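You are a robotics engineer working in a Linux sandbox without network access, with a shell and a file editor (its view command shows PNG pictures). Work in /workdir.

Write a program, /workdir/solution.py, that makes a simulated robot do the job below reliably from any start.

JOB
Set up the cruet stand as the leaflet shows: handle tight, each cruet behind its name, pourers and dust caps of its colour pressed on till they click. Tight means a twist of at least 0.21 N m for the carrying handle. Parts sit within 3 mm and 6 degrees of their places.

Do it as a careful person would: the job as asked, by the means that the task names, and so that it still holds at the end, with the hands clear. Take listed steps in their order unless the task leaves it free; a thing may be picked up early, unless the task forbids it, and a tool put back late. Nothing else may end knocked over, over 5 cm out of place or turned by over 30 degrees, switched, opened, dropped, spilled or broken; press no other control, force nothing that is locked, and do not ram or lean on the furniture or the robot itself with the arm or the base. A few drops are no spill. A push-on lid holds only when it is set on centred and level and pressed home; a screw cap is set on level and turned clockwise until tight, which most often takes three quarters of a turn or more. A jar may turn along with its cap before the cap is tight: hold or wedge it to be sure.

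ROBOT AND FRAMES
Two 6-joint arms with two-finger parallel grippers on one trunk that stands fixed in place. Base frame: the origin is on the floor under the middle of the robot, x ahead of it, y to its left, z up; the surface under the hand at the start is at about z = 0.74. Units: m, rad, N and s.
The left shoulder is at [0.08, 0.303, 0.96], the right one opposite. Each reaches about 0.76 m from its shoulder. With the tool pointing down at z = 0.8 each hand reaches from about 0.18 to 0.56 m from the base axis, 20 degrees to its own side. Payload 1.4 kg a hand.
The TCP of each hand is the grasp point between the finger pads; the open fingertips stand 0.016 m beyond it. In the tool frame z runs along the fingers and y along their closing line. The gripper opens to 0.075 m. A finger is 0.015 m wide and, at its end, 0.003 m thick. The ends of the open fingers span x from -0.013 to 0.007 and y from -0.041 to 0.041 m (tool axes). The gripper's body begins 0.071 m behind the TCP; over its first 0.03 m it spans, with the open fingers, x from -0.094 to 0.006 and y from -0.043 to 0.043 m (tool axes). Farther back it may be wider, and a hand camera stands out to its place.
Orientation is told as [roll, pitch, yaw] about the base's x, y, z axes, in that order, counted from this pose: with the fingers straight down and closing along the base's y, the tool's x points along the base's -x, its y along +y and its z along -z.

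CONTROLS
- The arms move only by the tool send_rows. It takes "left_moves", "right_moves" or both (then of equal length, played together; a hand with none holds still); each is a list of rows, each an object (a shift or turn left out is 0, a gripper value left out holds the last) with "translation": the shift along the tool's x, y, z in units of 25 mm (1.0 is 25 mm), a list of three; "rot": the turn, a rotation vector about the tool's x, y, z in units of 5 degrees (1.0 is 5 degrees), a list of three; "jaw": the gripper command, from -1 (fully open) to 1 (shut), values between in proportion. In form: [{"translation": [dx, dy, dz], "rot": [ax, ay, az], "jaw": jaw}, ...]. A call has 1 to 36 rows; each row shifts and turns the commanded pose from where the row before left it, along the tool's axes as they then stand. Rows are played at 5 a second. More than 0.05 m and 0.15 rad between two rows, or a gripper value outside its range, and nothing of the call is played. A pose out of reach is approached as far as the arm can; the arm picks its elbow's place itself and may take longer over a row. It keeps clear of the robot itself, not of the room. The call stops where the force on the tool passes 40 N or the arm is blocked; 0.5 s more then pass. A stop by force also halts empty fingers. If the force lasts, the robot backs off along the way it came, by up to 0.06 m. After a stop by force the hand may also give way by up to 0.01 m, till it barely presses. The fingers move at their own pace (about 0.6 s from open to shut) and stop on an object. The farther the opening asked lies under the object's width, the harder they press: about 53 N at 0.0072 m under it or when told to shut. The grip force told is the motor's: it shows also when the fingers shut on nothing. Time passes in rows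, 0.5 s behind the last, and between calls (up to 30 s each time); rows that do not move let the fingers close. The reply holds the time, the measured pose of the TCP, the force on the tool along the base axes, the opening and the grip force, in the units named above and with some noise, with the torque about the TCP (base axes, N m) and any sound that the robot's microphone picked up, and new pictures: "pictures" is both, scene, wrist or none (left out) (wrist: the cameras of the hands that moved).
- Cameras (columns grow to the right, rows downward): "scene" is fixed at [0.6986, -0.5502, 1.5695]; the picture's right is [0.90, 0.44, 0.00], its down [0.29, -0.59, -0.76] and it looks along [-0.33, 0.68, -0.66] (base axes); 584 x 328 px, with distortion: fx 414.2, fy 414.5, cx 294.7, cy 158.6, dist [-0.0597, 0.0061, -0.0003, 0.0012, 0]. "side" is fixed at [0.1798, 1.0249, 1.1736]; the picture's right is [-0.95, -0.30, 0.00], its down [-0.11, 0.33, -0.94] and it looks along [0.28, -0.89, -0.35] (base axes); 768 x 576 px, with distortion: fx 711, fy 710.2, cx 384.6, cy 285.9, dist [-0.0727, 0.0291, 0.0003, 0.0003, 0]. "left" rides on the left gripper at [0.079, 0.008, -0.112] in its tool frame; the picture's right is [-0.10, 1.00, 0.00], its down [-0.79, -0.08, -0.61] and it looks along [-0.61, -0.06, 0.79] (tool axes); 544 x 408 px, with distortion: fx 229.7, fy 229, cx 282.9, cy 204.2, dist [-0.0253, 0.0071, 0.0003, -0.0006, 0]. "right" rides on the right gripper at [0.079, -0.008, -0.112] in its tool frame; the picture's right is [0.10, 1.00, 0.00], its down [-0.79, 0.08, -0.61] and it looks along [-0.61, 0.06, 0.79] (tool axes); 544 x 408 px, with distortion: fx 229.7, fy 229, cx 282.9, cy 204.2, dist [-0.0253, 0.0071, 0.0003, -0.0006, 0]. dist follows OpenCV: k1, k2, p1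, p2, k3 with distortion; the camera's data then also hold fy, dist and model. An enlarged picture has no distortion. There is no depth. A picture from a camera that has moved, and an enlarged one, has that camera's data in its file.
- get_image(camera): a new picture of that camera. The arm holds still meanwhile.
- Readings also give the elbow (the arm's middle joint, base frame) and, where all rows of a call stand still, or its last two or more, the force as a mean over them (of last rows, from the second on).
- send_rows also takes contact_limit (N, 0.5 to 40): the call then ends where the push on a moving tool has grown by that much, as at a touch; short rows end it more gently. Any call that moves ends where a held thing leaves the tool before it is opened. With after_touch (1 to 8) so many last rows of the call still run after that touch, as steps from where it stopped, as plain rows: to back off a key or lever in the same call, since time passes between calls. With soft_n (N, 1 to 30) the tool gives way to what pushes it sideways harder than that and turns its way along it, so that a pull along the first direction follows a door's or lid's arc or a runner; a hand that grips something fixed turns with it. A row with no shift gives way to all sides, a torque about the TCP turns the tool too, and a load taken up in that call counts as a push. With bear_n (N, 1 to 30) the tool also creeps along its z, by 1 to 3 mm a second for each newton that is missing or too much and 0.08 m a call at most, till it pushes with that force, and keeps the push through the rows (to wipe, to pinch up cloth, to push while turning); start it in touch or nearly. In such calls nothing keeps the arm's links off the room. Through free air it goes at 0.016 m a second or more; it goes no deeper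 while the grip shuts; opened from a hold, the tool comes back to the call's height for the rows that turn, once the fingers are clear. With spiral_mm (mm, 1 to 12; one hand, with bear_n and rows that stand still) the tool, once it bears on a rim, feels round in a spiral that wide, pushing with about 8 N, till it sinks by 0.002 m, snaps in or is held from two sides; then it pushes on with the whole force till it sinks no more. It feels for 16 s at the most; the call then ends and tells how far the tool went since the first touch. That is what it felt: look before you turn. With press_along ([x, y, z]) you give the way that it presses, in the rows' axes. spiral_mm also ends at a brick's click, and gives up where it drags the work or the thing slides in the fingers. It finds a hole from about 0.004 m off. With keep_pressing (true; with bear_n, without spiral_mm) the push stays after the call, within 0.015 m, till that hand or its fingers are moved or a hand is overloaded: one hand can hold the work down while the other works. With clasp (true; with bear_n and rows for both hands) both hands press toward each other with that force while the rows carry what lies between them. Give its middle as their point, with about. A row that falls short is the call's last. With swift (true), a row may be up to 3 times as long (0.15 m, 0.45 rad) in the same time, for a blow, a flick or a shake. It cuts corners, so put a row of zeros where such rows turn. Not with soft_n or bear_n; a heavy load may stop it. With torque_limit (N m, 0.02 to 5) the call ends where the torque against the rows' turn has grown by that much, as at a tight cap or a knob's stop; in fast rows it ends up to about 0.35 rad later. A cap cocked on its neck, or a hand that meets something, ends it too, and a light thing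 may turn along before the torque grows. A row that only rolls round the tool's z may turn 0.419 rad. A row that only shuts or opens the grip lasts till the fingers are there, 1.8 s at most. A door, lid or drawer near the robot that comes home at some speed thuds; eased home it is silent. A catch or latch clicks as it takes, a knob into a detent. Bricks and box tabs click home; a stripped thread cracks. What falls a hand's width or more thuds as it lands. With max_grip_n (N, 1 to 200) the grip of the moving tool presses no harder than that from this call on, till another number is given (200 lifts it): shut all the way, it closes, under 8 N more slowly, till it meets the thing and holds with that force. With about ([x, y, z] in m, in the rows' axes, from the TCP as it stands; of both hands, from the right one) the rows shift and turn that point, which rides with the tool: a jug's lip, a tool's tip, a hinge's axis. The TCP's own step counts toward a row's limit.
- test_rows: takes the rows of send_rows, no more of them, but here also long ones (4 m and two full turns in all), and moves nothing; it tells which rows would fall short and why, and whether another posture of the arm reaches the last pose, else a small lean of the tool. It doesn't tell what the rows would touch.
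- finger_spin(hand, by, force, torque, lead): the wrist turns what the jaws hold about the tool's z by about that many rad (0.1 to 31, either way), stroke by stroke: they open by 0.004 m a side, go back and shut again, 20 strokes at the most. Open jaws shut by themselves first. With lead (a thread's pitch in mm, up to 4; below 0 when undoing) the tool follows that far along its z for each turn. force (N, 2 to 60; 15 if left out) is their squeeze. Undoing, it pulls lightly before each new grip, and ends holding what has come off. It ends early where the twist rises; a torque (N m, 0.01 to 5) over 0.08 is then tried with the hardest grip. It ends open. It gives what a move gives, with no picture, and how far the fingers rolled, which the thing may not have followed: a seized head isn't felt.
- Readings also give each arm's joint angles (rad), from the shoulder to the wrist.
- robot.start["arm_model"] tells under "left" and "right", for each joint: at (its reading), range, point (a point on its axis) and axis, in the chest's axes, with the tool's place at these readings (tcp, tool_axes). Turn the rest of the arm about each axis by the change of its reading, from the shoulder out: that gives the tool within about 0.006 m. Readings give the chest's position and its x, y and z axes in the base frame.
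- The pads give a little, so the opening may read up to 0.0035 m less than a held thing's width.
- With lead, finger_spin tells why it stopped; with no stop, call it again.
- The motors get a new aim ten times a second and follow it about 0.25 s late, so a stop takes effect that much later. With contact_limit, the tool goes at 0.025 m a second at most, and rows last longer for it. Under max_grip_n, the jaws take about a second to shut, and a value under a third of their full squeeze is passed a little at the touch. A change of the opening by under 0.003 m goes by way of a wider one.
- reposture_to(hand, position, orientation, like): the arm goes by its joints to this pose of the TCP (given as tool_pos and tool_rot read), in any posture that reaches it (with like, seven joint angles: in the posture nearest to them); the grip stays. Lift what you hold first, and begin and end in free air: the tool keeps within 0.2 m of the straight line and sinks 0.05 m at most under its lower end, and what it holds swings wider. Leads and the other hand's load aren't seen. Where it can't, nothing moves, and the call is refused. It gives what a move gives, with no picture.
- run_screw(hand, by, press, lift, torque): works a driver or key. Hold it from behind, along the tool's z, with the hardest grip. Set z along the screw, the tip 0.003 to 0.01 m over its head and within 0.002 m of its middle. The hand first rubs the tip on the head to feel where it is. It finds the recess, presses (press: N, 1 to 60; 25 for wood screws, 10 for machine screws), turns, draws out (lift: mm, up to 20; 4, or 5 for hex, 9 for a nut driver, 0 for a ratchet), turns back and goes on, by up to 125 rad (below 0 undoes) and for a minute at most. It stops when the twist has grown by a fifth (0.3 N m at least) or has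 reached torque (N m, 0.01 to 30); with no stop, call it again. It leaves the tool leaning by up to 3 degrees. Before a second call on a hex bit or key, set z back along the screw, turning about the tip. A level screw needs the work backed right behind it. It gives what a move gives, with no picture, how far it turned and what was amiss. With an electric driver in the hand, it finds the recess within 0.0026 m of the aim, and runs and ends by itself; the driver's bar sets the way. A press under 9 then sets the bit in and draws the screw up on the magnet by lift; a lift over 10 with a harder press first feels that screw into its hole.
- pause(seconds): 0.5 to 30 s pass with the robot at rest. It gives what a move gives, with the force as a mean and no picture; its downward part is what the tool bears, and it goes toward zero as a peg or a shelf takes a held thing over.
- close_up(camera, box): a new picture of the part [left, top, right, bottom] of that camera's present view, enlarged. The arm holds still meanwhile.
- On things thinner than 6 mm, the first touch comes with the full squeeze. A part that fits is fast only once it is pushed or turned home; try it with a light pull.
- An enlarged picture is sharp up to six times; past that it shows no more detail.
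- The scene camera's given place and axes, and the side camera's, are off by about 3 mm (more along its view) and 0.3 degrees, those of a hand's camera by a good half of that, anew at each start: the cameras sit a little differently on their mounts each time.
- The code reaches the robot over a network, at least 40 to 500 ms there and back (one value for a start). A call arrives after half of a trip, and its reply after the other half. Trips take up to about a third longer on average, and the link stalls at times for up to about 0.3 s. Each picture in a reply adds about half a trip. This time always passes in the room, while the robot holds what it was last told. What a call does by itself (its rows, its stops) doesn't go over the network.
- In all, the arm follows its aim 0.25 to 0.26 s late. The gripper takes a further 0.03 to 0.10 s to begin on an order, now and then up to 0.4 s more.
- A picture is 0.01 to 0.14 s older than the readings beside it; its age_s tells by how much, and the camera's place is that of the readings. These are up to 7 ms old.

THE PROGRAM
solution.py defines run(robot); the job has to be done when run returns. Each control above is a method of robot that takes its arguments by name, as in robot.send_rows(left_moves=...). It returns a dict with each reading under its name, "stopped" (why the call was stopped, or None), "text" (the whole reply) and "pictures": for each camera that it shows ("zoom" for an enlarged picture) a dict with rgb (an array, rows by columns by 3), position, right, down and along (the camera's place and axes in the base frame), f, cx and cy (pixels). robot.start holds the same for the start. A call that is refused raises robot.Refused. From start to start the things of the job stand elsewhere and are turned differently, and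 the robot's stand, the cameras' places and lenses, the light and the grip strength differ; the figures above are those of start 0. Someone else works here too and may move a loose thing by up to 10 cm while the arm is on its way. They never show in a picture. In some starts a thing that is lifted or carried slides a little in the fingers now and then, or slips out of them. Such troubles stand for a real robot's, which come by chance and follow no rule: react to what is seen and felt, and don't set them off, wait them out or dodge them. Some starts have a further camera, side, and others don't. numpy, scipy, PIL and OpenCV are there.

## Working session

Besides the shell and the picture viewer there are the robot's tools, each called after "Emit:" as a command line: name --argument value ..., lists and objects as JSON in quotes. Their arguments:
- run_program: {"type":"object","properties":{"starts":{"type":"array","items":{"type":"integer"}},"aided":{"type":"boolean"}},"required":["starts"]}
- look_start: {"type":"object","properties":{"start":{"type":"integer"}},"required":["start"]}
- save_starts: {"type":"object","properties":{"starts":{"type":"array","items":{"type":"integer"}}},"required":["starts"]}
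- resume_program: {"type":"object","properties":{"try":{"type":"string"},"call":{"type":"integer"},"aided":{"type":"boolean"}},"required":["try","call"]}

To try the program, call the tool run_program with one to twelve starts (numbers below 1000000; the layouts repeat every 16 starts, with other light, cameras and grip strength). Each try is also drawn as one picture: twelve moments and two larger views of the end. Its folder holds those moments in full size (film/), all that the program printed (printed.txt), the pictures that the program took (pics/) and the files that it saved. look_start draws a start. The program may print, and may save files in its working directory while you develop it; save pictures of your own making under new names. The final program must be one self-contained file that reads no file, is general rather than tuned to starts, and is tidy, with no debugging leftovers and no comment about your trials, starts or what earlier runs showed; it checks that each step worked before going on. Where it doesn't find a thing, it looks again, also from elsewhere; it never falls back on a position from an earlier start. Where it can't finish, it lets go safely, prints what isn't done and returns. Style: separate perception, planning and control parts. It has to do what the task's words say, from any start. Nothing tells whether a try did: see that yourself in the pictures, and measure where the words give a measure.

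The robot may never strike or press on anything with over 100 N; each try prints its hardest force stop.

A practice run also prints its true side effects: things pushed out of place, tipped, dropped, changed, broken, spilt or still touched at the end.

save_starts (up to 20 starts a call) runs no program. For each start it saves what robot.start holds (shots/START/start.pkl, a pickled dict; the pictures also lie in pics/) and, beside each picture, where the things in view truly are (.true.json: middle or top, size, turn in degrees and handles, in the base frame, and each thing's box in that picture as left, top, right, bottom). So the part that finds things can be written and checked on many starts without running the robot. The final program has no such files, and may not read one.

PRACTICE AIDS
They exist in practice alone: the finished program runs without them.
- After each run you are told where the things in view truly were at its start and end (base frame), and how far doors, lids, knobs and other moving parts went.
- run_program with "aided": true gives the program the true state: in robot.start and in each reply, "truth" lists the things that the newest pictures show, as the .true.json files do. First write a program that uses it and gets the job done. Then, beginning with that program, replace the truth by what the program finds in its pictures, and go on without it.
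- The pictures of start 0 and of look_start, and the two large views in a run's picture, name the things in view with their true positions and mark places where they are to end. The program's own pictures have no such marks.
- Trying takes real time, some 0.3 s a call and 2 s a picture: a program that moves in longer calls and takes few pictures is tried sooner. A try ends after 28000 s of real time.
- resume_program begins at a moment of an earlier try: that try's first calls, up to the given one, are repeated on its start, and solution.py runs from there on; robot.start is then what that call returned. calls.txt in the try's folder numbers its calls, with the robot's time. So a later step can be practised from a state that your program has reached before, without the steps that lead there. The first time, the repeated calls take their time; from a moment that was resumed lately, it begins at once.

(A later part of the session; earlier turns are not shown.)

```bash
cd /workdir && cat src/a_geometry.py src/b_arm.py src/c_shapes.py src/d_parts.py
```

```text
from functools import lru_cache

import cv2
import numpy as np
from scipy.sparse.csgraph import dijkstra
from scipy.spatial import ConvexHull
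from scipy.spatial.transform import Rotation

MM = 0.001
DEG = np.pi / 180
UP = np.array([0.0, 0.0, 1.0])


# ======================================================================================
# Geometry: poses are 4 x 4 matrices in the robot's base frame
# ======================================================================================

def rot_x(a):
    c, s = np.cos(a), np.sin(a)
    return np.array([[1, 0, 0], [0, c, -s], [0, s, c]])


def rot_y(a):
    c, s = np.cos(a), np.sin(a)
    return np.array([[c, 0, s], [0, 1, 0], [-s, 0, c]])


def rot_z(a):
    c, s = np.cos(a), np.sin(a)
    return np.array([[c, -s, 0], [s, c, 0], [0, 0, 1]])


def rot_of(vector):
    return cv2.Rodrigues(np.array(vector, float))[0]


def vector_of(rotation):
    return Rotation.from_matrix(rotation).as_rotvec()


def pose_of(position=(0, 0, 0), rotation=np.eye(3)):
    pose = np.eye(4)
    pose[:3, :3], pose[:3, 3] = rotation, position
    return pose


def inverse(pose):
    return pose_of(-pose[:3, :3].T @ pose[:3, 3], pose[:3, :3].T)


def carry(pose, points):
    return np.asarray(points) @ pose[:3, :3].T + pose[:3, 3]


def shifted(pose, shift):
    return pose_of(pose[:3, 3] + shift, pose[:3, :3])


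def raised(pose, height):
    return shifted(pose, UP * height)


def nudged(pose, step):
    """The pose shifted by step[:3] and turned by step[3:] about its own origin."""
    return pose_of(pose[:3, 3] + step[:3], rot_of(step[3:]) @ pose[:3, :3])


def step_between(start, end):
    return np.r_[end[:3, 3] - start[:3, 3], vector_of(end[:3, :3] @ start[:3, :3].T)]


def spin(angle):
    return pose_of(rotation=rot_z(angle))


def unit(vector):
    return vector / max(norm(vector), 1e-12)


def yaw_of(pose):
    return np.arctan2(pose[1, 0], pose[0, 0])


def lean_of(pose):
    return np.arccos(np.clip(pose[2, 2], -1, 1))


def wrap(angle, period=2 * np.pi):
    return (angle + period / 2) % period - period / 2


def norm(vectors):
    return np.linalg.norm(vectors, axis=-1)


# ======================================================================================
# Arm kinematics, in the frame of the arm's root; both arms share these angles:
# azimuth, shoulder, elbow, wrist pitch, wrist yaw, roll
# ======================================================================================

TOOL_DOWN = np.diag([-1.0, 1.0, -1.0])
SHOULDER_OUT, UPPER_ARM, FOREARM, WRIST_DROP = 0.02, 0.264, np.array([0.245, 0, 0.06]), 0.074
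WRIST_TO_TCP = np.array([0.044, 0, 0.1663])
JOINT_LOW = np.array([-1.9, -1.0, 0.45, -1.536, -1.45, -2.059])
JOINT_HIGH = np.array([1.9, 2.0, 2.8, 1.536, 1.45, 2.059])


def tool_rotation(azimuth, tilt):
    """Fingers tilted from straight down toward the azimuth, closing level and across it."""
    return rot_z(azimuth) @ rot_y(-tilt) @ TOOL_DOWN


def arm_chain(q):
    """The tool's pose, and a point on and the direction of each joint's axis."""
    plane = rot_z(q[0])
    shoulder = plane[:, 0] * SHOULDER_OUT
    elbow = shoulder + plane @ rot_y(q[1])[:, 2] * UPPER_ARM
    forearm_end = elbow + plane @ rot_y(q[1] + q[2] - np.pi / 2) @ FOREARM
    link = plane @ rot_y(q[1] + q[2] + q[3] - np.pi)
    wrist = forearm_end - link[:, 2] * WRIST_DROP
    rotation = link @ rot_x(q[4]) @ rot_z(q[5]) @ TOOL_DOWN
    points = np.array([np.zeros(3), shoulder, elbow, forearm_end, wrist, wrist])
    axes = np.array([UP, plane[:, 1], plane[:, 1], plane[:, 1], link[:, 0], -rotation[:, 2]])
    return pose_of(wrist + rotation @ WRIST_TO_TCP, rotation), points, axes


def arm_jacobian(q, point):
    """Velocity of a point that rides with the tool, and the tool's turn, for each joint (6 x 6)."""
    _, points, axes = arm_chain(q)
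    return np.c_[np.cross(axes, point - points), axes].T


def arm_angles(poses):
    """Joint angles (elbow up) for tool poses; out of reach, the elbow's falls below its range."""
    x, y, z = np.moveaxis(poses[..., :3, 3] - poses[..., :3, :3] @ WRIST_TO_TCP, -1, 0)
    azimuth = np.arctan2(y, x)
    c, s = np.cos(azimuth)[..., None], np.sin(azimuth)[..., None]
    row_x, row_y, row_z = np.moveaxis(poses[..., :3, :3] @ TOOL_DOWN, -2, 0)
    ahead, aside = c * row_x + s * row_y, c * row_y - s * row_x
    pitch = np.arctan2(ahead[..., 2], row_z[..., 2])
    out = np.hypot(x, y) - SHOULDER_OUT + WRIST_DROP * np.sin(pitch)
    up = z + WRIST_DROP * np.cos(pitch)
    forearm = norm(FOREARM)
    cosine = (out ** 2 + up ** 2 - UPPER_ARM ** 2 - forearm ** 2) / (2 * UPPER_ARM * forearm)
    bend = np.arccos(np.clip(cosine, -1, 1))
    shoulder = np.arctan2(out, up) - np.arctan2(forearm * np.sin(bend), UPPER_ARM + forearm * np.cos(bend))
    elbow = bend + np.arctan2(FOREARM[2], FOREARM[0])
    return np.stack([azimuth, shoulder, elbow, pitch + np.pi - shoulder - elbow,
                     -np.arcsin(np.clip(aside[..., 2], -1, 1)), np.arctan2(aside[..., 0], aside[..., 1])], axis=-1)


def joint_margin(q):
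    return np.minimum(q - JOINT_LOW, JOINT_HIGH - q).min(axis=-1)


# ======================================================================================
# Perception: solid models
# ======================================================================================

# Looks of each surface, as (log red/green, log blue/green, log brightness): mean and spread.
PALETTE = {
    'table': ((-0.12, 0.17, 4.62), (0.06, 0.06, 0.45)),
    'gripper': ((0.02, 0.03, 4.15), (0.06, 0.06, 0.40)),
    'marble': ((0.04, 0.01, 5.25), (0.05, 0.05, 0.30)),
    'marble side': ((0.04, 0.01, 4.80), (0.06, 0.06, 0.40)),
    'green': ((-0.38, -0.50, 4.35), (0.15, 0.20, 0.45)),
    'red': ((0.85, 0.08, 4.35), (0.22, 0.12, 0.45)),
    'green glass': ((-0.20, -0.27, 4.45), (0.10, 0.15, 0.35)),
    'red glass': ((0.28, -0.03, 4.50), (0.14, 0.08, 0.35)),
    'brass': ((0.30, -0.90, 4.50), (0.12, 0.40, 0.60)),
    'walnut': ((0.28, -0.10, 4.15), (0.10, 0.08, 0.40)),
    'walnut side': ((0.26, -0.10, 3.75), (0.10, 0.08, 0.40)),
    'beech': ((0.30, -0.30, 4.85), (0.08, 0.10, 0.35)),
    'beech side': ((0.35, -0.38, 4.50), (0.08, 0.12, 0.35)),
    'steel': ((0.03, 0.03, 4.85), (0.06, 0.06, 0.50)),
    'rubber': ((0.02, 0.03, 3.85), (0.08, 0.08, 0.45)),
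    'paper': ((0.06, 0.00, 5.10), (0.06, 0.05, 0.35)),
}
SURFACE = {name: index for index, name in enumerate(PALETTE)}
SURFACE_MEAN = np.array([mean for mean, _ in PALETTE.values()], np.float32)
SURFACE_SPREAD = np.array([spread for _, spread in PALETTE.values()], np.float32)


class Shape:
    """A rigid model, built from sizes in mm: surfaces and edges to be seen, and solids to keep clear of."""

    def __init__(self):
        self.faces, self.cones, self.holes, self.lines, self.rings = [], [], [], [], []
        self.solids, self.skin = [], np.zeros((0, 3))

    def solid_box(self, half_x, half_y, z0, z1, x=0, y=0, rotation=np.eye(3)):
        place = pose_of(rotation @ np.array([x, y, (z0 + z1) / 2]) * MM, rotation)
        half = np.array([half_x, half_y, (z1 - z0) / 2]) * MM
        self.solids.append((inverse(place), half))
        ticks = [np.linspace(-size, size, 2 + int(size / 0.008)) for size in half]
        grid = np.stack(np.meshgrid(*ticks), axis=-1).reshape(-1, 3)
        return self.cover(carry(place, grid[np.isclose(np.abs(grid), half).sum(axis=1) >= 2]))

    def solid_rods(self, *rods, x=0, y=0):
        """Upright cylinders, each as (radius, bottom, top)."""
        ring = np.array([rot_z(angle)[:, 0] for angle in np.arange(10) * np.pi / 5])
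        for radius, z0, z1 in np.array(rods) * MM:
            middle = np.array([x * MM, y * MM, (z0 + z1) / 2])
            self.solids.append((pose_of(-middle), np.array([radius, (z1 - z0) / 2])))
            for z in np.linspace(z0, z1, 2 + int((z1 - z0) / 0.02)):
                self.cover(ring * radius + (*middle[:2], z))
        return self

    def cover(self, points):
        self.skin = np.vstack([self.skin, points])
        self.low, self.high = self.skin.min(axis=0), self.skin.max(axis=0)
        self.middle, self.radius = (self.low + self.high) / 2, norm(self.high - self.low) / 2
        return self

    def distance(self, points):
        nearest = np.full(len(points), np.inf)
        for place, half in self.solids:
            local = np.abs(carry(place, points))
            gaps = (local if len(half) == 3 else np.c_[norm(local[:, :2]), local[:, 2]]) - half
            nearest = np.minimum(nearest, norm(np.maximum(gaps, 0)) + np.minimum(gaps.max(axis=1), 0))
        return nearest

    def face(self, corner, side_a, side_b, surface, triangle=False):
        corner, side_a, side_b = (np.array(v) * MM for v in (corner, side_a, side_b))
        dual = np.linalg.inv(np.array([side_a, side_b, np.cross(side_a, side_b)]))
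        self.faces.append((corner, dual, triangle, SURFACE[surface]))
        return self

    def outline(self, corners, trust):
        corners = np.array(corners) * MM
        self.lines += [(corners[i - 1], corners[i], trust) for i in range(len(corners))]

    def patch(self, x0, x1, y0, y1, z, surface, trust=1.0):
        self.outline([(x0, y0, z), (x1, y0, z), (x1, y1, z), (x0, y1, z)], trust)
        return self.face((x0, y0, z), (x1 - x0, 0, 0), (0, y1 - y0, 0), surface)

    def walls(self, half_x, half_y, z0, z1, surface, trust=1.0, y=0):
        corners = np.array([(-half_x, -half_y), (half_x, -half_y), (half_x, half_y), (-half_x, half_y)])
        corners = corners + (0, y)
        for here, there in zip(corners, np.roll(corners, 1, axis=0)):
            self.face((*here, z0), (*(there - here), 0), (0, 0, z1 - z0), surface)
            self.lines.append((np.r_[here, z0] * MM, np.r_[here, z1] * MM, trust))
        return self

    def block(self, half_x, half_y, z0, z1, top, side, trust=1.0, y=0):
        self.patch(-half_x, half_x, y - half_y, y + half_y, z1, top, trust)
        self.patch(-half_x, half_x, y - half_y, y + half_y, z0, side, trust)
        return self.walls(half_x, half_y, z0, z1, side, trust, y)

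    def lathe(self, profile, x=0, y=0):
        """A turned surface: rows of (radius, height, surface up to the next row, trust in its edges)."""
        for (r0, z0, surface, trust), (r1, z1, *_) in zip(profile, profile[1:]):
            self.cones.append((*(np.array([x, y, r0, z0, r1, z1]) * MM), SURFACE[surface], trust))
        trusts = [row[3] for row in profile[:-1]]
        for (r, z, *_), before, after in zip(profile, [0] + trusts, trusts + [0]):
            if r > 0:
                self.rings.append((*(np.array([x, y, r, z]) * MM), max(before, after)))
        return self

    def bore(self, x, y, radius, z0, z1, surface, trust=1.0):
        self.holes.append((*(np.array([x, y, radius, z0, z1]) * MM), 2))
        return self.lathe([(radius, z0, surface, trust), (radius, z1)], x, y)

    def square_bore(self, half, z0, z1, surface, trust=1.0):
        self.holes.append((0, 0, half * MM, z0 * MM, z1 * MM, np.inf))
        for z in (z0, z1):
            self.outline([(-half, -half, z), (half, -half, z), (half, half, z), (-half, half, z)], trust)
        return self.walls(half, half, z0, z1, surface, trust)

    def hull(self, points, surface):
        points = np.array(points, float)
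        for a, b, c in points[ConvexHull(points).simplices]:
            self.face(a, b - a, c - a, surface, triangle=True)
        return self

    def cast(self, eye, rays):
        """Distance along each ray (in ray lengths) to the first hit, and the surface there."""
        reach, surfaces = [], []
        with np.errstate(all='ignore'):
            if self.faces:
                corner, dual, triangle, surface = (np.array(column) for column in zip(*self.faces))
                start = np.einsum('fi,fij->jf', eye - corner, dual)
                t = -start[2] / (rays @ dual[:, :, 2].T)
                a, b = (start[k] + t * (rays @ dual[:, :, k].T) for k in (0, 1))
                hit = (t > 0) & (a >= 0) & (b >= 0) & (np.where(triangle, a + b, np.maximum(a, b)) <= 1)
                ray, face = np.nonzero(hit)
                point = eye + t[ray, face, None] * rays[ray]
                for x, y, radius, z0, z1, order in self.holes:
                    inside = np.linalg.norm(point[:, :2] - (x, y), order, axis=1) < radius - 1e-6
                    inside &= (point[:, 2] > z0 - 1e-6) & (point[:, 2] < z1 + 1e-6)
                    hit[ray[inside], face[inside]] = False
                reach.append(np.where(hit, t, np.inf))
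                surfaces.append(surface)
            if self.cones:
                x, y, r0, z0, r1, z1, surface, _ = np.array(self.cones).T
                dx, dy, dz = rays.T[:, :, None]
                ex, ey, slope = eye[0] - x, eye[1] - y, (r1 - r0) / (z1 - z0)
                at_eye = r0 + slope * (eye[2] - z0)
                a = dx * dx + dy * dy - (slope * dz) ** 2
                b = ex * dx + ey * dy - at_eye * slope * dz
                root = np.sqrt(b * b - a * (ex * ex + ey * ey - at_eye ** 2))
                t = (z0 - eye[2]) / dz
                radius = np.hypot(ex + t * dx, ey + t * dy)
                best = np.where((z0 == z1) & (t > 0) & ((radius - r0) * (radius - r1) <= 0), t, np.inf)
                for t in ((-b - root) / a, (-b + root) / a):
                    z = eye[2] + t * dz
                    best = np.where((t > 0) & (t < best) & ((z - z0) * (z - z1) < 0), t, best)
                reach.append(best)
                surfaces.append(surface.astype(int))
        reach = np.hstack(reach)
        return reach.min(axis=1), np.hstack(surfaces)[reach.argmin(axis=1)]

    def edges(self, eye, spacing):
        """Points, directions and trust along all creases, and along the outlines seen from the eye."""
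        lines = list(self.lines)
        for x, y, r0, z0, r1, z1, _, trust in self.cones:
            if z0 != z1:
                cosine = (r0 + (r1 - r0) * (eye[2] - z0) / (z1 - z0)) / np.hypot(eye[0] - x, eye[1] - y)
                for sign in (-1, 1) if abs(cosine) < 1 else ():
                    angle = np.arctan2(eye[1] - y, eye[0] - x) + sign * np.arccos(cosine)
                    out = np.array([np.cos(angle), np.sin(angle), 0])
                    lines.append(((x, y, z0) + r0 * out, (x, y, z1) + r1 * out, trust))
        rows = []
        for start, end, trust in lines:
            length = norm(end - start)
            count = int(round(length / spacing)) if trust else 0
            along = (np.arange(count)[:, None] + 0.5) / max(count, 1)
            rows.append(np.c_[start + along * (end - start), np.tile([*(end - start) / length, trust], (count, 1))])
        for x, y, r, z, trust in self.rings:
            angle = np.linspace(0, 2 * np.pi, max(12, int(2 * np.pi * r / spacing)) if trust else 0, endpoint=False)
            c, s, one = np.cos(angle), np.sin(angle), np.ones_like(angle)
            rows.append(np.c_[x + r * c, y + r * s, z * one, -s, c, 0 * one, trust * one])
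        rows = np.vstack(rows)
        return rows[:, :3], rows[:, 3:6], rows[:, 6]


# ======================================================================================
# Perception: the parts, the things around them and the gripper (sizes in mm)
# ======================================================================================

TABLE_Z = 0.74
WELL_X, WELL_FLOOR, POST_SHOULDER, STUD_TOP = 47, 16, 71, 94.6
GUARD_HEIGHT, CRUET_HEIGHT, PLUG_LENGTH, SPOUT_TOP, RACK_HEIGHT = 12, 128, 16, 46, 28
LEAFLET_LEAN = 36 * DEG


def base_shape():
    """Origin: on the table under the post. The names lie toward -y, the green one toward -x."""
    shape = Shape().block(87.82, 44.9, 1.1, 24, 'marble', 'marble side', 0.3, y=-9.1)
    for sign, colour in ((-1, 'green'), (1, 'red')):
        shape.patch(*sorted((sign * 16.15, sign * 77.95)), -47.98, -30.16, 24.7, colour)
        shape.bore(sign * WELL_X, 0, 23.07, WELL_FLOOR, 24, 'marble side', 0.15)
        shape.lathe([(0, WELL_FLOOR, 'marble', 0), (23.07, WELL_FLOOR)], sign * WELL_X)
    shape.lathe([(7.8, 24, 'brass', 1), (7.8, POST_SHOULDER, 'brass', 0.5), (0, POST_SHOULDER)])
    shape.block(5, 5, POST_SHOULDER, 80.3, 'brass', 'brass', 0.5)
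    shape.lathe([(3.8, 80.3, 'brass', 0.5), (3.8, 92.8, 'brass', 0.5), (2.9, STUD_TOP, 'brass', 0.5), (0, STUD_TOP)])
    return shape.solid_box(88, 45, 0, 25, y=-9.1).solid_rods((8, 25, 81), (4, 81, 95))


def guard_shape():
    shape = Shape().block(77, 28.95, 0, GUARD_HEIGHT, 'walnut', 'walnut side')
    for x in (-WELL_X, WELL_X):
        shape.bore(x, 0, 23.35, 0, GUARD_HEIGHT, 'walnut side')
    return shape.square_bore(5.6, 0, GUARD_HEIGHT, 'walnut side', 0.3).solid_box(77, 29, 0, GUARD_HEIGHT)


def handle_shape():
    shape = Shape().lathe([
        (0, 0, 'brass', 0), (9, 0, 'brass', 1), (9, 20, 'brass', 1), (4, 27, 'brass', 1), (4, 86, 'walnut', 0.3),
        (7, 86, 'walnut', 0.3), (14.6, 92, 'walnut', 0.3), (14.6, 115, 'walnut', 0.3), (10, 120, 'walnut', 0.3), (0, 120)])
    return shape.solid_rods((9, 0, 24), (4, 24, 87), (15, 87, 120))


def cruet_shape(colour):
    glass = colour + ' glass'
    shape = Shape().lathe([
        (0, 0, glass, 0), (20.5, 0, glass, 0.3), (21.8, 2, glass, 0.3), (21.8, 19.3, colour, 1), (22, 19.3, colour, 1),
        (22, 49.3, glass, 1), (21.8, 49.3, glass, 0.6), (21.8, 85, glass, 0.6), (12.3, 105.1, glass, 1),
        (12.3, CRUET_HEIGHT, glass, 1), (0, CRUET_HEIGHT)])
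    return shape.solid_rods((22, 0, 89), (18, 89, 99), (12.5, 99, CRUET_HEIGHT))


def pourer_shape(colour):
    """Origin: under the collar."""
    shape = Shape().lathe([
        (0, -PLUG_LENGTH, 'rubber', 0), (7.5, -PLUG_LENGTH, 'rubber', 0.5), (8.8, -13, 'rubber', 0.5), (9.5, 0, colour, 0),
        (13.8, 0, colour, 1), (13.8, 10.5, colour, 1), (13.1, 11.4, colour, 1), (4.8, 11.4, 'steel', 0.5),
        (3.5, 32, 'steel', 0.5), (3.45, 44.2, 'steel', 0.5), (2.3, SPOUT_TOP, 'steel', 0.3), (0, SPOUT_TOP)])
    return shape.solid_rods((9.5, -PLUG_LENGTH, 0), (14, 0, 11.5), (4.5, 11.5, SPOUT_TOP))


def cap_shape(colour):
    shape = Shape().lathe([
        (0, 0, colour, 0), (7.46, 0, colour, 1), (7.46, 13.45, colour, 1), (7.18, 13.45, colour, 1),
        (7.18, 18.8, colour, 1), (5.05, 22, colour, 1), (0, 22)])
    return shape.solid_rods((7.5, 0, 22))


def rack_shape():
    return Shape().block(83, 28, 0, RACK_HEIGHT, 'beech', 'beech side').solid_box(83, 28, 0, RACK_HEIGHT)


def leaflet_shape():
    """Origin: the middle of its lower edge; it leans back toward +y."""
    lean = rot_x(-LEAFLET_LEAN)
    shape = Shape().face((-210, 0, 0), (420, 0, 0), lean[:, 2] * 325, 'paper')
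    shape.outline([lean @ (x, 0, z) for x, z in ((-210, 0), (210, 0), (210, 325), (-210, 325))], 1)
    return shape.solid_box(212, 10, 0, 330, y=8, rotation=lean).solid_box(212, 70, 0, 80, y=130)


def trunk_shape():
    """The robot's beam, mast and shoulders, in the base frame."""
    shape = Shape().solid_box(100, 400, 700, 920, x=35).solid_rods((50, 900, 1300), x=30)
    for y in (-300, 300):
        shape.solid_rods((60, 900, 1030), x=60, y=y)
    return shape


@lru_cache(maxsize=None)
def gripper_shape(opening):
    """What the hand's camera sees of the gripper, in the tool frame, for an opening in mm."""
    shape = Shape()
    # height, extent in x, inner and outer face; then the trust in the edges up to the next level
    levels = [(15.1, -6.4, 5.6, 0.1, 2.9, 1), (-12.2, -27.1, 5.8, 0.1, 7.6, 0.3),
              (-54.7, -63, 8.5, 4, 22.7, 0), (-68, -108, 8.5, 4, 24, 0)]
    for sign in (-1, 1):
        rings = [[(x, sign * (opening / 2 + y), z) for x, y in ((x1, y0), (x1, y1), (x0, y1), (x0, y0))]
                 for z, x0, x1, y0, y1, _ in levels]
        shape.outline(rings[0], 1)
        for lower, upper, level in zip(rings, rings[1:], levels):
            shape.hull(lower + upper, 'gripper')
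            shape.lines += [(np.array(a) * MM, np.array(b) * MM, level[-1]) for a, b in zip(lower, upper)]
    shape.hull([(x, y, z) for x in (-92, 8) for y in (-64, 64) for z in (-64, -100)], 'gripper')
    return shape.solid_box(60, 64, -100, 16, x=-50)


@lru_cache(maxsize=None)
def gripper_spheres(opening):
    """Spheres (x, y, z, radius in m; tool frame) that fill the gripper and its camera."""
    spheres = []
    for z in (15, 10, 4, -3, -11, -19, -28, -37, -46, -57, -69):
        back = np.interp(z, (-47, -39, -27, -12, 15), (-106, -64, -44, -27, -7))
        thickness = np.interp(z, (-55, -12, 15), (23, 7, 2))
        for x in np.linspace(back, 5, 2 + int((5 - back) / 13)):
            spheres += [(x, sign * (opening / 2 + y), z, 1) for sign in (-1, 1) for y in (1, thickness)]
    spheres += [(x, y, -81, 13) for x in (-80, -61, -42, -23, -4) for y in (-33, -11, 11, 33)]
    spheres += [(-44, 0, z, 34) for z in (-110, -135, -160, -190)] + [(-87, 0, -102, 18)]
    spheres += [(x, 0, -125, 9) for x in (5, 20, 35, 50, 65)] + [(86, y, -122, 18) for y in (-8, 8)]
    return np.array(spheres) * MM


class Kind:
    """A sort of thing. grip: its width between the fingers and how far down it they may reach;
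    lift: the rise that frees it from its rest; symmetry: the turn that leaves it the same (0: any)."""

    def __init__(self, shape, symmetry=0.0, grip=(0, 0), lift=20, weight=0.0):
        self.shape, self.symmetry, self.weight = shape, symmetry, weight
        (self.width, self.floor), self.lift = np.array(grip) * MM, lift * MM


KINDS = {
    'base': Kind(base_shape(), 2 * np.pi),
    'rack': Kind(rack_shape(), np.pi),
    'leaflet': Kind(leaflet_shape(), 2 * np.pi),
    'guard': Kind(guard_shape(), np.pi, grip=(58, 2.5), weight=0.5),
    'handle': Kind(handle_shape(), grip=(30, 95), lift=35, weight=0.7),
}
for hue in ('green', 'red'):
    KINDS[hue + ' cruet'] = Kind(cruet_shape(hue), grip=(24.5, 107), weight=1.2)
    KINDS[hue + ' pourer'] = Kind(pourer_shape(hue), grip=(27.6, 2), lift=28, weight=0.1)
    KINDS[hue + ' cap'] = Kind(cap_shape(hue), grip=(15, 4))
```

```bash
cd /workdir && cat src/e_view.py src/f_belief.py
```

```text
# ======================================================================================
# Perception: pictures, and fitting the models to their edges
# ======================================================================================

def colour_features(rgb):
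    logs = np.log(np.maximum(rgb, 0) + 8)
    return np.stack([logs[..., 0] - logs[..., 1], logs[..., 2] - logs[..., 1], logs.mean(axis=-1)], axis=-1)


def colour_cast(rgb):
    """How the table's colour in this picture differs from the palette's; None if too little of it shows."""
    features = colour_features(cv2.blur(rgb.astype(np.float32), (5, 5))[::4, ::4]).reshape(-1, 3)
    table = features[(features[:, 1] - features[:, 0] > 0.17) & (features[:, 1] > 0.07) & (features[:, 2] > 3.9)]
    if len(table) < 0.08 * len(features):
        return None
    return ((np.median(table, axis=0) - SURFACE_MEAN[SURFACE['table']]) * (0.8, 0.8, 0.6)).astype(np.float32)


def likeness(features, surface):
    """From 0 to 1: how well the colours suit the surface."""
    distance = (((features - SURFACE_MEAN[surface]) / SURFACE_SPREAD[surface]) ** 2).sum(axis=-1)
    return (1 + distance / 9) ** -2.5


class View:
    """A picture free of distortion, with the camera's pose (columns: right, down, along)."""

    def __init__(self, picture, cast=None):
        self.f, self.centre = float(picture['f']), np.array([picture['cx'], picture['cy']], float)
        rgb = np.ascontiguousarray(picture['rgb'][..., :3])
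        if np.any(picture.get('dist', 0)):
            lens, ideal = (np.array([[self.f, 0, self.centre[0]], [0, fy, self.centre[1]], [0, 0, 1]])
                           for fy in (picture['fy'], self.f))
            rgb = cv2.undistort(rgb, lens, np.array(picture['dist'], float), None, ideal)
        self.size = np.array(rgb.shape[1::-1])
        self.rgb = rgb.astype(np.float32)
        own_cast = colour_cast(rgb)
        self.cast = own_cast if own_cast is not None else np.zeros(3, np.float32) if cast is None else cast
        left, _, right = np.linalg.svd(np.array([picture['right'], picture['down'], picture['along']]).T)
        self.pose = pose_of(picture['position'], left @ right)
        self.blurred, self.maps = {}, {}

    def project(self, points):
        local = carry(inverse(self.pose), points)
        return self.centre + self.f * local[..., :2] / np.maximum(local[..., 2:], 0.01)

    def rays(self, pixels):
        flat = (np.asarray(pixels) - self.centre) / self.f
        return np.concatenate([flat, np.ones_like(flat[..., :1])], axis=-1) @ self.pose[:3, :3].T

    def on_plane(self, pixels, height):
        rays = self.rays(pixels)
        return self.pose[:3, 3] + rays * ((height - self.pose[2, 3]) / np.minimum(rays[..., 2:], -1e-3))

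    def shows(self, pixels, margin=2):
        return np.all((pixels >= margin) & (pixels <= self.size - 1 - margin), axis=-1)

    def pixel_size(self, point):
        return norm(point - self.pose[:3, 3]) / self.f

    def smooth(self, blur):
        if blur not in self.blurred:
            self.blurred[blur] = cv2.GaussianBlur(self.rgb, (0, 0), blur)
        return self.blurred[blur]

    def surface_map(self, surface):
        if surface not in self.maps:
            self.maps[surface] = likeness(colour_features(self.smooth(0.8)) - self.cast, surface).astype(np.float32)
        return self.maps[surface]


def sample(image, pixels):
    """The image's values at an array of pixel places."""
    flat = pixels.reshape(-1, 2).astype(np.float32)
    grid = np.resize(flat, (-(-len(flat) // 512), 512, 2))
    values = cv2.remap(image, grid, None, cv2.INTER_LINEAR, borderMode=cv2.BORDER_REPLICATE)
    return values.reshape(-1, *image.shape[2:])[:len(flat)].reshape(*pixels.shape[:-1], *image.shape[2:])


def cast_rays(view, pixels, bodies):
    """Depth and surface that the bodies, pairs of shape and pose, would show at these pixels."""
    rays = view.rays(pixels.reshape(-1, 2))
    depth, surface = np.full(len(rays), np.inf), np.full(len(rays), SURFACE['table'])
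    for shape, pose in bodies:
        eye, local = carry(inverse(pose), view.pose[:3, 3]), rays @ pose[:3, :3]
        near = np.nonzero(norm(np.cross(local, shape.middle - eye)) < 1.1 * shape.radius * norm(local))[0]
        if len(near):
            reach, hit = shape.cast(eye, local[near])
            surface[near] = np.where(reach < depth[near], hit, surface[near])
            depth[near] = np.minimum(reach, depth[near])
    return depth.reshape(pixels.shape[:-1]), surface.reshape(pixels.shape[:-1])


class Outline:
    """The edges of one body that a view should show, with the surfaces on their two sides."""

    def __init__(self, view, shape, pose, others=(), spacing=6):
        eye = carry(inverse(pose), view.pose[:3, 3])
        local, direction, trust = shape.edges(eye, spacing * view.pixel_size(pose[:3, 3]))
        points = carry(pose, local)
        pixels = view.project(points)
        tangent = view.project(carry(pose, local + direction * 1e-4)) - pixels
        normal = tangent[:, ::-1] * (1, -1) / np.maximum(norm(tangent), 1e-9)[:, None]
        depth = carry(inverse(view.pose), points)[:, 2]
        keep = np.nonzero(view.shows(pixels, 5) & (depth > 0.02))[0]
        across = np.array([-2.5, -0.15, 0.15, 2.5])[:, None, None]
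        seen, surface = cast_rays(view, pixels[keep] + across * normal[keep], [(shape, pose), *others])
        clean = (surface[0] == surface[1]) & (surface[2] == surface[3]) & (surface[1] != surface[2])
        clean &= np.abs(seen[1:3].min(axis=0) - depth[keep]) < 1.5 * MM + 5 * depth[keep] / view.f * 0.5
        keep = keep[clean]
        self.local, self.pixels, self.normal, self.trust = local[keep], pixels[keep], normal[keep], trust[keep]
        self.sides = surface[1:3, clean]
        self.open = np.isinf(seen[1:3, clean])

    def __len__(self):
        return len(self.local)

    def match(self, view, reach):
        """Offsets along the normals (pixels) and, for each edge point, how like its edge each offset looks."""
        step = 1.0 if reach <= 14 else 2.0
        offsets = np.arange(-np.ceil(reach / step) - 4, np.ceil(reach / step) + 5) * step
        line = self.pixels[:, None] + offsets[:, None] * self.normal[:, None]
        aside = (self.normal[:, ::-1] * (1, -1))[:, None] * 1.5 * step
        colours = sum(sample(view.smooth(0.8 * step), line + k * aside) for k in (-1, 0, 1)) / 3
        features = colour_features(colours) - view.cast
        slope = norm(colours[:, 2:] - colours[:, :-2])[:, 2:-2]
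        before, after = features[:, :-6], features[:, 6:]
        first, second = self.sides[:, :, None]
        slack = np.where(self.open, 0.35, 0.08)[:, :, None]
        suits = (slack[0] + (1 - slack[0]) * likeness(before, first)) * (slack[1] + (1 - slack[1]) * likeness(after, second))
        swapped = likeness(before, second) * likeness(after, first)
        score = suits * np.clip(2 * suits / (suits + swapped) - 0.9, 0, 1) * slope / (slope + 10)
        peak = (slope[:, 1:-1] >= slope[:, :-2]) & (slope[:, 1:-1] > slope[:, 2:]) & view.shows(line[:, 4:-4])
        bend = np.minimum(slope[:, :-2] - 2 * slope[:, 1:-1] + slope[:, 2:], -1e-6)
        fine = np.where(peak, 0.5 * (slope[:, :-2] - slope[:, 2:]) / bend, 0)
        return offsets[4:-4] + fine * step, score[:, 1:-1] * peak

    def best_shift(self, view, reach):
        """The shift in the picture, up to reach pixels, that suits the edges best."""
        step = max(1.5, reach / 22)
        steps = np.arange(-reach, reach + 1e-6, step)
        shifts = np.stack(np.meshgrid(steps, steps), axis=-1).reshape(-1, 2)
        total = np.zeros(len(shifts))
        chosen = np.arange(len(self))[::max(1, len(self) // 120)]
        for side, sign in ((0, -1), (1, 1)):
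            for surface in set(self.sides[side, chosen][~self.open[side, chosen]]):
                group = chosen[self.sides[side, chosen] == surface]
                chart = cv2.GaussianBlur(view.surface_map(surface), (0, 0), 0.6 * step)
                inward = sign * (1 + step) * self.normal[group, None]
                places = self.pixels[group, None] + shifts
                contrast = sample(chart, places + inward) - sample(chart, places - inward)
                total += self.trust[group] @ (np.maximum(contrast, -0.1) * view.shows(places))
        return shifts[np.argmax(total * (1 - 0.1 * (norm(shifts) / reach) ** 2))]


# ======================================================================================
# Perception: one Kalman filter over a tree of frames (arms, cameras, parts)
# ======================================================================================

def spread(shift, turn):
    """Covariance of a pose from standard deviations in mm and degrees."""
    return np.diag(np.r_[np.broadcast_to(shift, 3) * MM, np.broadcast_to(turn, 3) * DEG] ** 2)


def cross_matrix(v):
    return np.array([[0, -v[2], v[1]], [v[2], 0, -v[0]], [-v[1], v[0], 0]])


class Frame:
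    """Something whose pose in its parent's frame is estimated."""

    def __init__(self, belief, parent, local, covariance, shape=None):
        self.belief, self.parent, self.local, self.shape = belief, parent, local, shape
        self.block = belief.add(self, covariance)

    @property
    def parent_pose(self):
        return np.eye(4) if self.parent is None else self.parent.pose

    @property
    def pose(self):
        return self.parent_pose @ self.local

    @property
    def position(self):
        return self.pose[:3, 3]

    def attach(self, parent, local, covariance):
        self.parent, self.local = parent, local
        self.belief.fade(self.block, 0.0, covariance)

    def loosen(self, covariance):
        self.belief.fade(self.block, 1.0, covariance)

    def save(self):
        return self.local

    def restore(self, saved, step):
        self.local = nudged(saved, step)

    def own_twists(self):
        axes = self.parent_pose[:3, :3]
        return np.block([[axes, cross_matrix(self.position) @ axes], [np.zeros((3, 3)), axes]])

    def twists(self):
        """How the frame moves (velocity at the origin, turn) with each number of the filter's state."""
        total = np.zeros((6, len(self.belief.covariance))) if self.parent is None else self.parent.twists()
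        total[:, self.block] += self.own_twists()
        return total


class Joints(Frame):
    """An arm's joints: each truly stands at its reading plus a lasting offset plus its gear's play."""

    OFFSET = np.array([0.6, 0.8, 0.8, 3.5, 3.5, 3.5]) * DEG
    DRIFT = np.array([0.03, 0.06, 0.06, 0.08, 0.05, 0.04]) * DEG
    BACKLASH = np.array([0.15, 0.04, 0.04, 0.03, 0.05, 0.055]) * DEG
    SCATTER = np.array([0.06, 0.04, 0.04, 0.06, 0.05, 0.05]) * DEG

    def __init__(self, belief, parent, reading):
        self.reading, self.slack, self.error = reading, np.zeros(6), np.zeros(12)
        super().__init__(belief, parent, None, np.diag(np.r_[self.OFFSET, self.SCATTER + self.BACKLASH] ** 2))
        self.restore(self.error, 0)

    @property
    def offset(self):
        return self.error[:6] + self.error[6:] + self.slack

    def read(self, reading):
        change, self.reading = reading - self.reading, reading
        self.slack = np.clip(self.slack - change, -self.BACKLASH, self.BACKLASH)
        kept = np.r_[np.ones(6), np.exp(-np.abs(change) / (0.3 * DEG))]
        drift = self.DRIFT ** 2 * np.abs(change[:5]).sum()
        self.belief.fade(self.block, kept, np.diag(np.r_[drift, self.SCATTER ** 2 * (1 - kept[6:] ** 2)]))
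        self.restore(self.error * kept, 0)

    def save(self):
        return self.error

    def restore(self, saved, step):
        self.error = saved + step
        self.local, self.points, self.axes = arm_chain(self.reading + self.offset)

    def own_twists(self):
        points, axes = carry(self.parent_pose, self.points), self.axes @ self.parent_pose[:3, :3].T
        return np.tile(np.c_[np.cross(points, axes), axes].T, 2)


class Belief:
    """The frames with their joint covariance; pictures correct them."""

    def __init__(self):
        self.frames, self.covariance = [], np.zeros((0, 0))

    def add(self, frame, covariance):
        size = len(self.covariance)
        self.frames.append(frame)
        self.covariance = np.pad(self.covariance, (0, len(covariance)))
        self.covariance[size:, size:] = covariance
        return slice(size, len(self.covariance))

    def fade(self, block, kept, added):
        self.covariance[block, :] *= np.reshape(kept, (-1, 1))
        self.covariance[:, block] *= kept
        self.covariance[block, block] += added

    def doubt(self, frame, other, point):
        """Covariance of a point's place on one frame as seen from another."""
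        moves = np.c_[np.eye(3), -cross_matrix(point)] @ (frame.twists() - other.twists())
        return moves @ self.covariance @ moves.T

    def save(self):
        return [frame.save() for frame in self.frames], self.covariance.copy()

    def restore(self, saved, step=None):
        states, self.covariance = saved[0], saved[1].copy()
        for frame, state in zip(self.frames, states):
            frame.restore(state, np.zeros(frame.block.stop - frame.block.start) if step is None else step[frame.block])


class EdgeSet:
    """One body's outline in a view with the edges found near it, linear in the body's twist."""

    def __init__(self, view, camera, body, scenery, covariance, limit):
        self.body = body
        self.outline = outline = Outline(view, body.shape, body.pose, scenery)
        self.moves = body.twists() - camera.twists()
        points = carry(body.pose, outline.local)
        self.depth = carry(inverse(view.pose), points)[:, 2]
        self.slopes = self.gradient(view, points, outline.normal)
        doubt = self.moves @ covariance @ self.moves.T
        self.doubt = np.sqrt(np.einsum('ni,ij,nj->n', self.slopes, doubt, self.slopes).max(initial=0))
        self.reach = float(np.clip(3 * self.doubt + 4, 0, limit))
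        self.noise = np.hypot(0.3, 0.08 * MM * view.f / self.depth) * np.sqrt(max(4.0, len(outline) / 15))
        if len(outline):
            self.offsets, self.scores = outline.match(view, self.reach)

    @staticmethod
    def gradient(view, points, normals):
        local = carry(inverse(view.pose), points)
        push = np.c_[normals, -(normals * local[:, :2]).sum(axis=1) / local[:, 2]] * (view.f / local[:, 2:])
        push = push @ view.pose[:3, :3].T
        return np.c_[push, np.cross(points, push)]

    def equations(self, step, narrowing):
        """Normal equations for a further step, from the edge that suits each point best."""
        expected = self.slopes @ (self.moves @ step)
        width = max(self.reach * narrowing, 0.8)
        pick = (self.scores * np.exp(-0.5 * ((self.offsets - expected[:, None]) / (1.5 * width)) ** 2)).argmax(axis=1)
        found, self.score = (values[np.arange(len(pick)), pick] for values in (self.offsets, self.scores))
        self.misfit = found - expected
        self.weight = self.outline.trust * np.minimum(self.score / 0.3, 1) / (1 + (self.misfit / width) ** 2) ** 2
        weighted = self.slopes.T * (self.weight / self.noise ** 2)
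        return self.moves.T @ (weighted @ self.slopes) @ self.moves, self.moves.T @ (weighted @ found)

    def quality(self, view):
        """The share of the outline that was found where the fit puts it."""
        close = np.abs(self.misfit) < np.maximum(1.3, 0.4 * MM * view.f / self.depth)
        return float(self.outline.trust @ (close * np.minimum(self.score / 0.15, 1)) / self.outline.trust.sum())


def fit_view(belief, view, camera, bodies, scenery=()):
    """Corrects the belief so that the bodies' edges meet the picture's.

    scenery holds the frames that may hide them. Gives, for each body that shows, how well it fits."""
    saved = belief.save()
    prior, size = saved[1], len(saved[1])
    step, covariance = np.zeros(size), prior

    def edge_set(body, limit):
        view.pose = camera.pose
        others = [(frame.shape, frame.pose) for frame in dict.fromkeys([*bodies, *scenery]) if frame is not body]
        return EdgeSet(view, camera, body, others, covariance, limit)

    def solve(information, pull):
        posterior = np.linalg.solve(np.eye(size) + prior @ information, prior)
        return posterior @ (pull + information @ step), (posterior + posterior.T) / 2

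    for body in bodies:
        edges = edge_set(body, 4)
        if len(edges.outline) >= 12 and edges.doubt > 4:
            shift = edges.outline.best_shift(view, min(3.5 * edges.doubt, 0.2 * view.f))
            middle = np.tile(carry(body.pose, edges.outline.local).mean(axis=0), (2, 1))
            rows = EdgeSet.gradient(view, middle, np.eye(2)) @ edges.moves
            gain = covariance @ rows.T @ np.linalg.inv(rows @ covariance @ rows.T + 4 * np.eye(2))
            step, covariance = step + gain @ shift, covariance - gain @ rows @ covariance
            belief.restore(saved, step)
    sets = []
    for limit in (24, 12, 6, 4):
        sets = [edges for edges in (edge_set(body, limit) for body in bodies) if len(edges.outline) >= 8]
        if not sets:
            belief.restore(saved)
            return {}
        new_step = step
        for narrowing in (0.6, 0.45, 0.33, 0.25, 0.2):
            terms = [edges.equations(new_step - step, narrowing) for edges in sets]
            new_step, posterior = solve(*(sum(column) for column in zip(*terms)))
        step = new_step
        belief.restore(saved, step)
    belief.covariance = posterior
    view.pose, view.edge_sets = camera.pose, sets
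    return {edges.body: edges.quality(view) for edges in sets}
```

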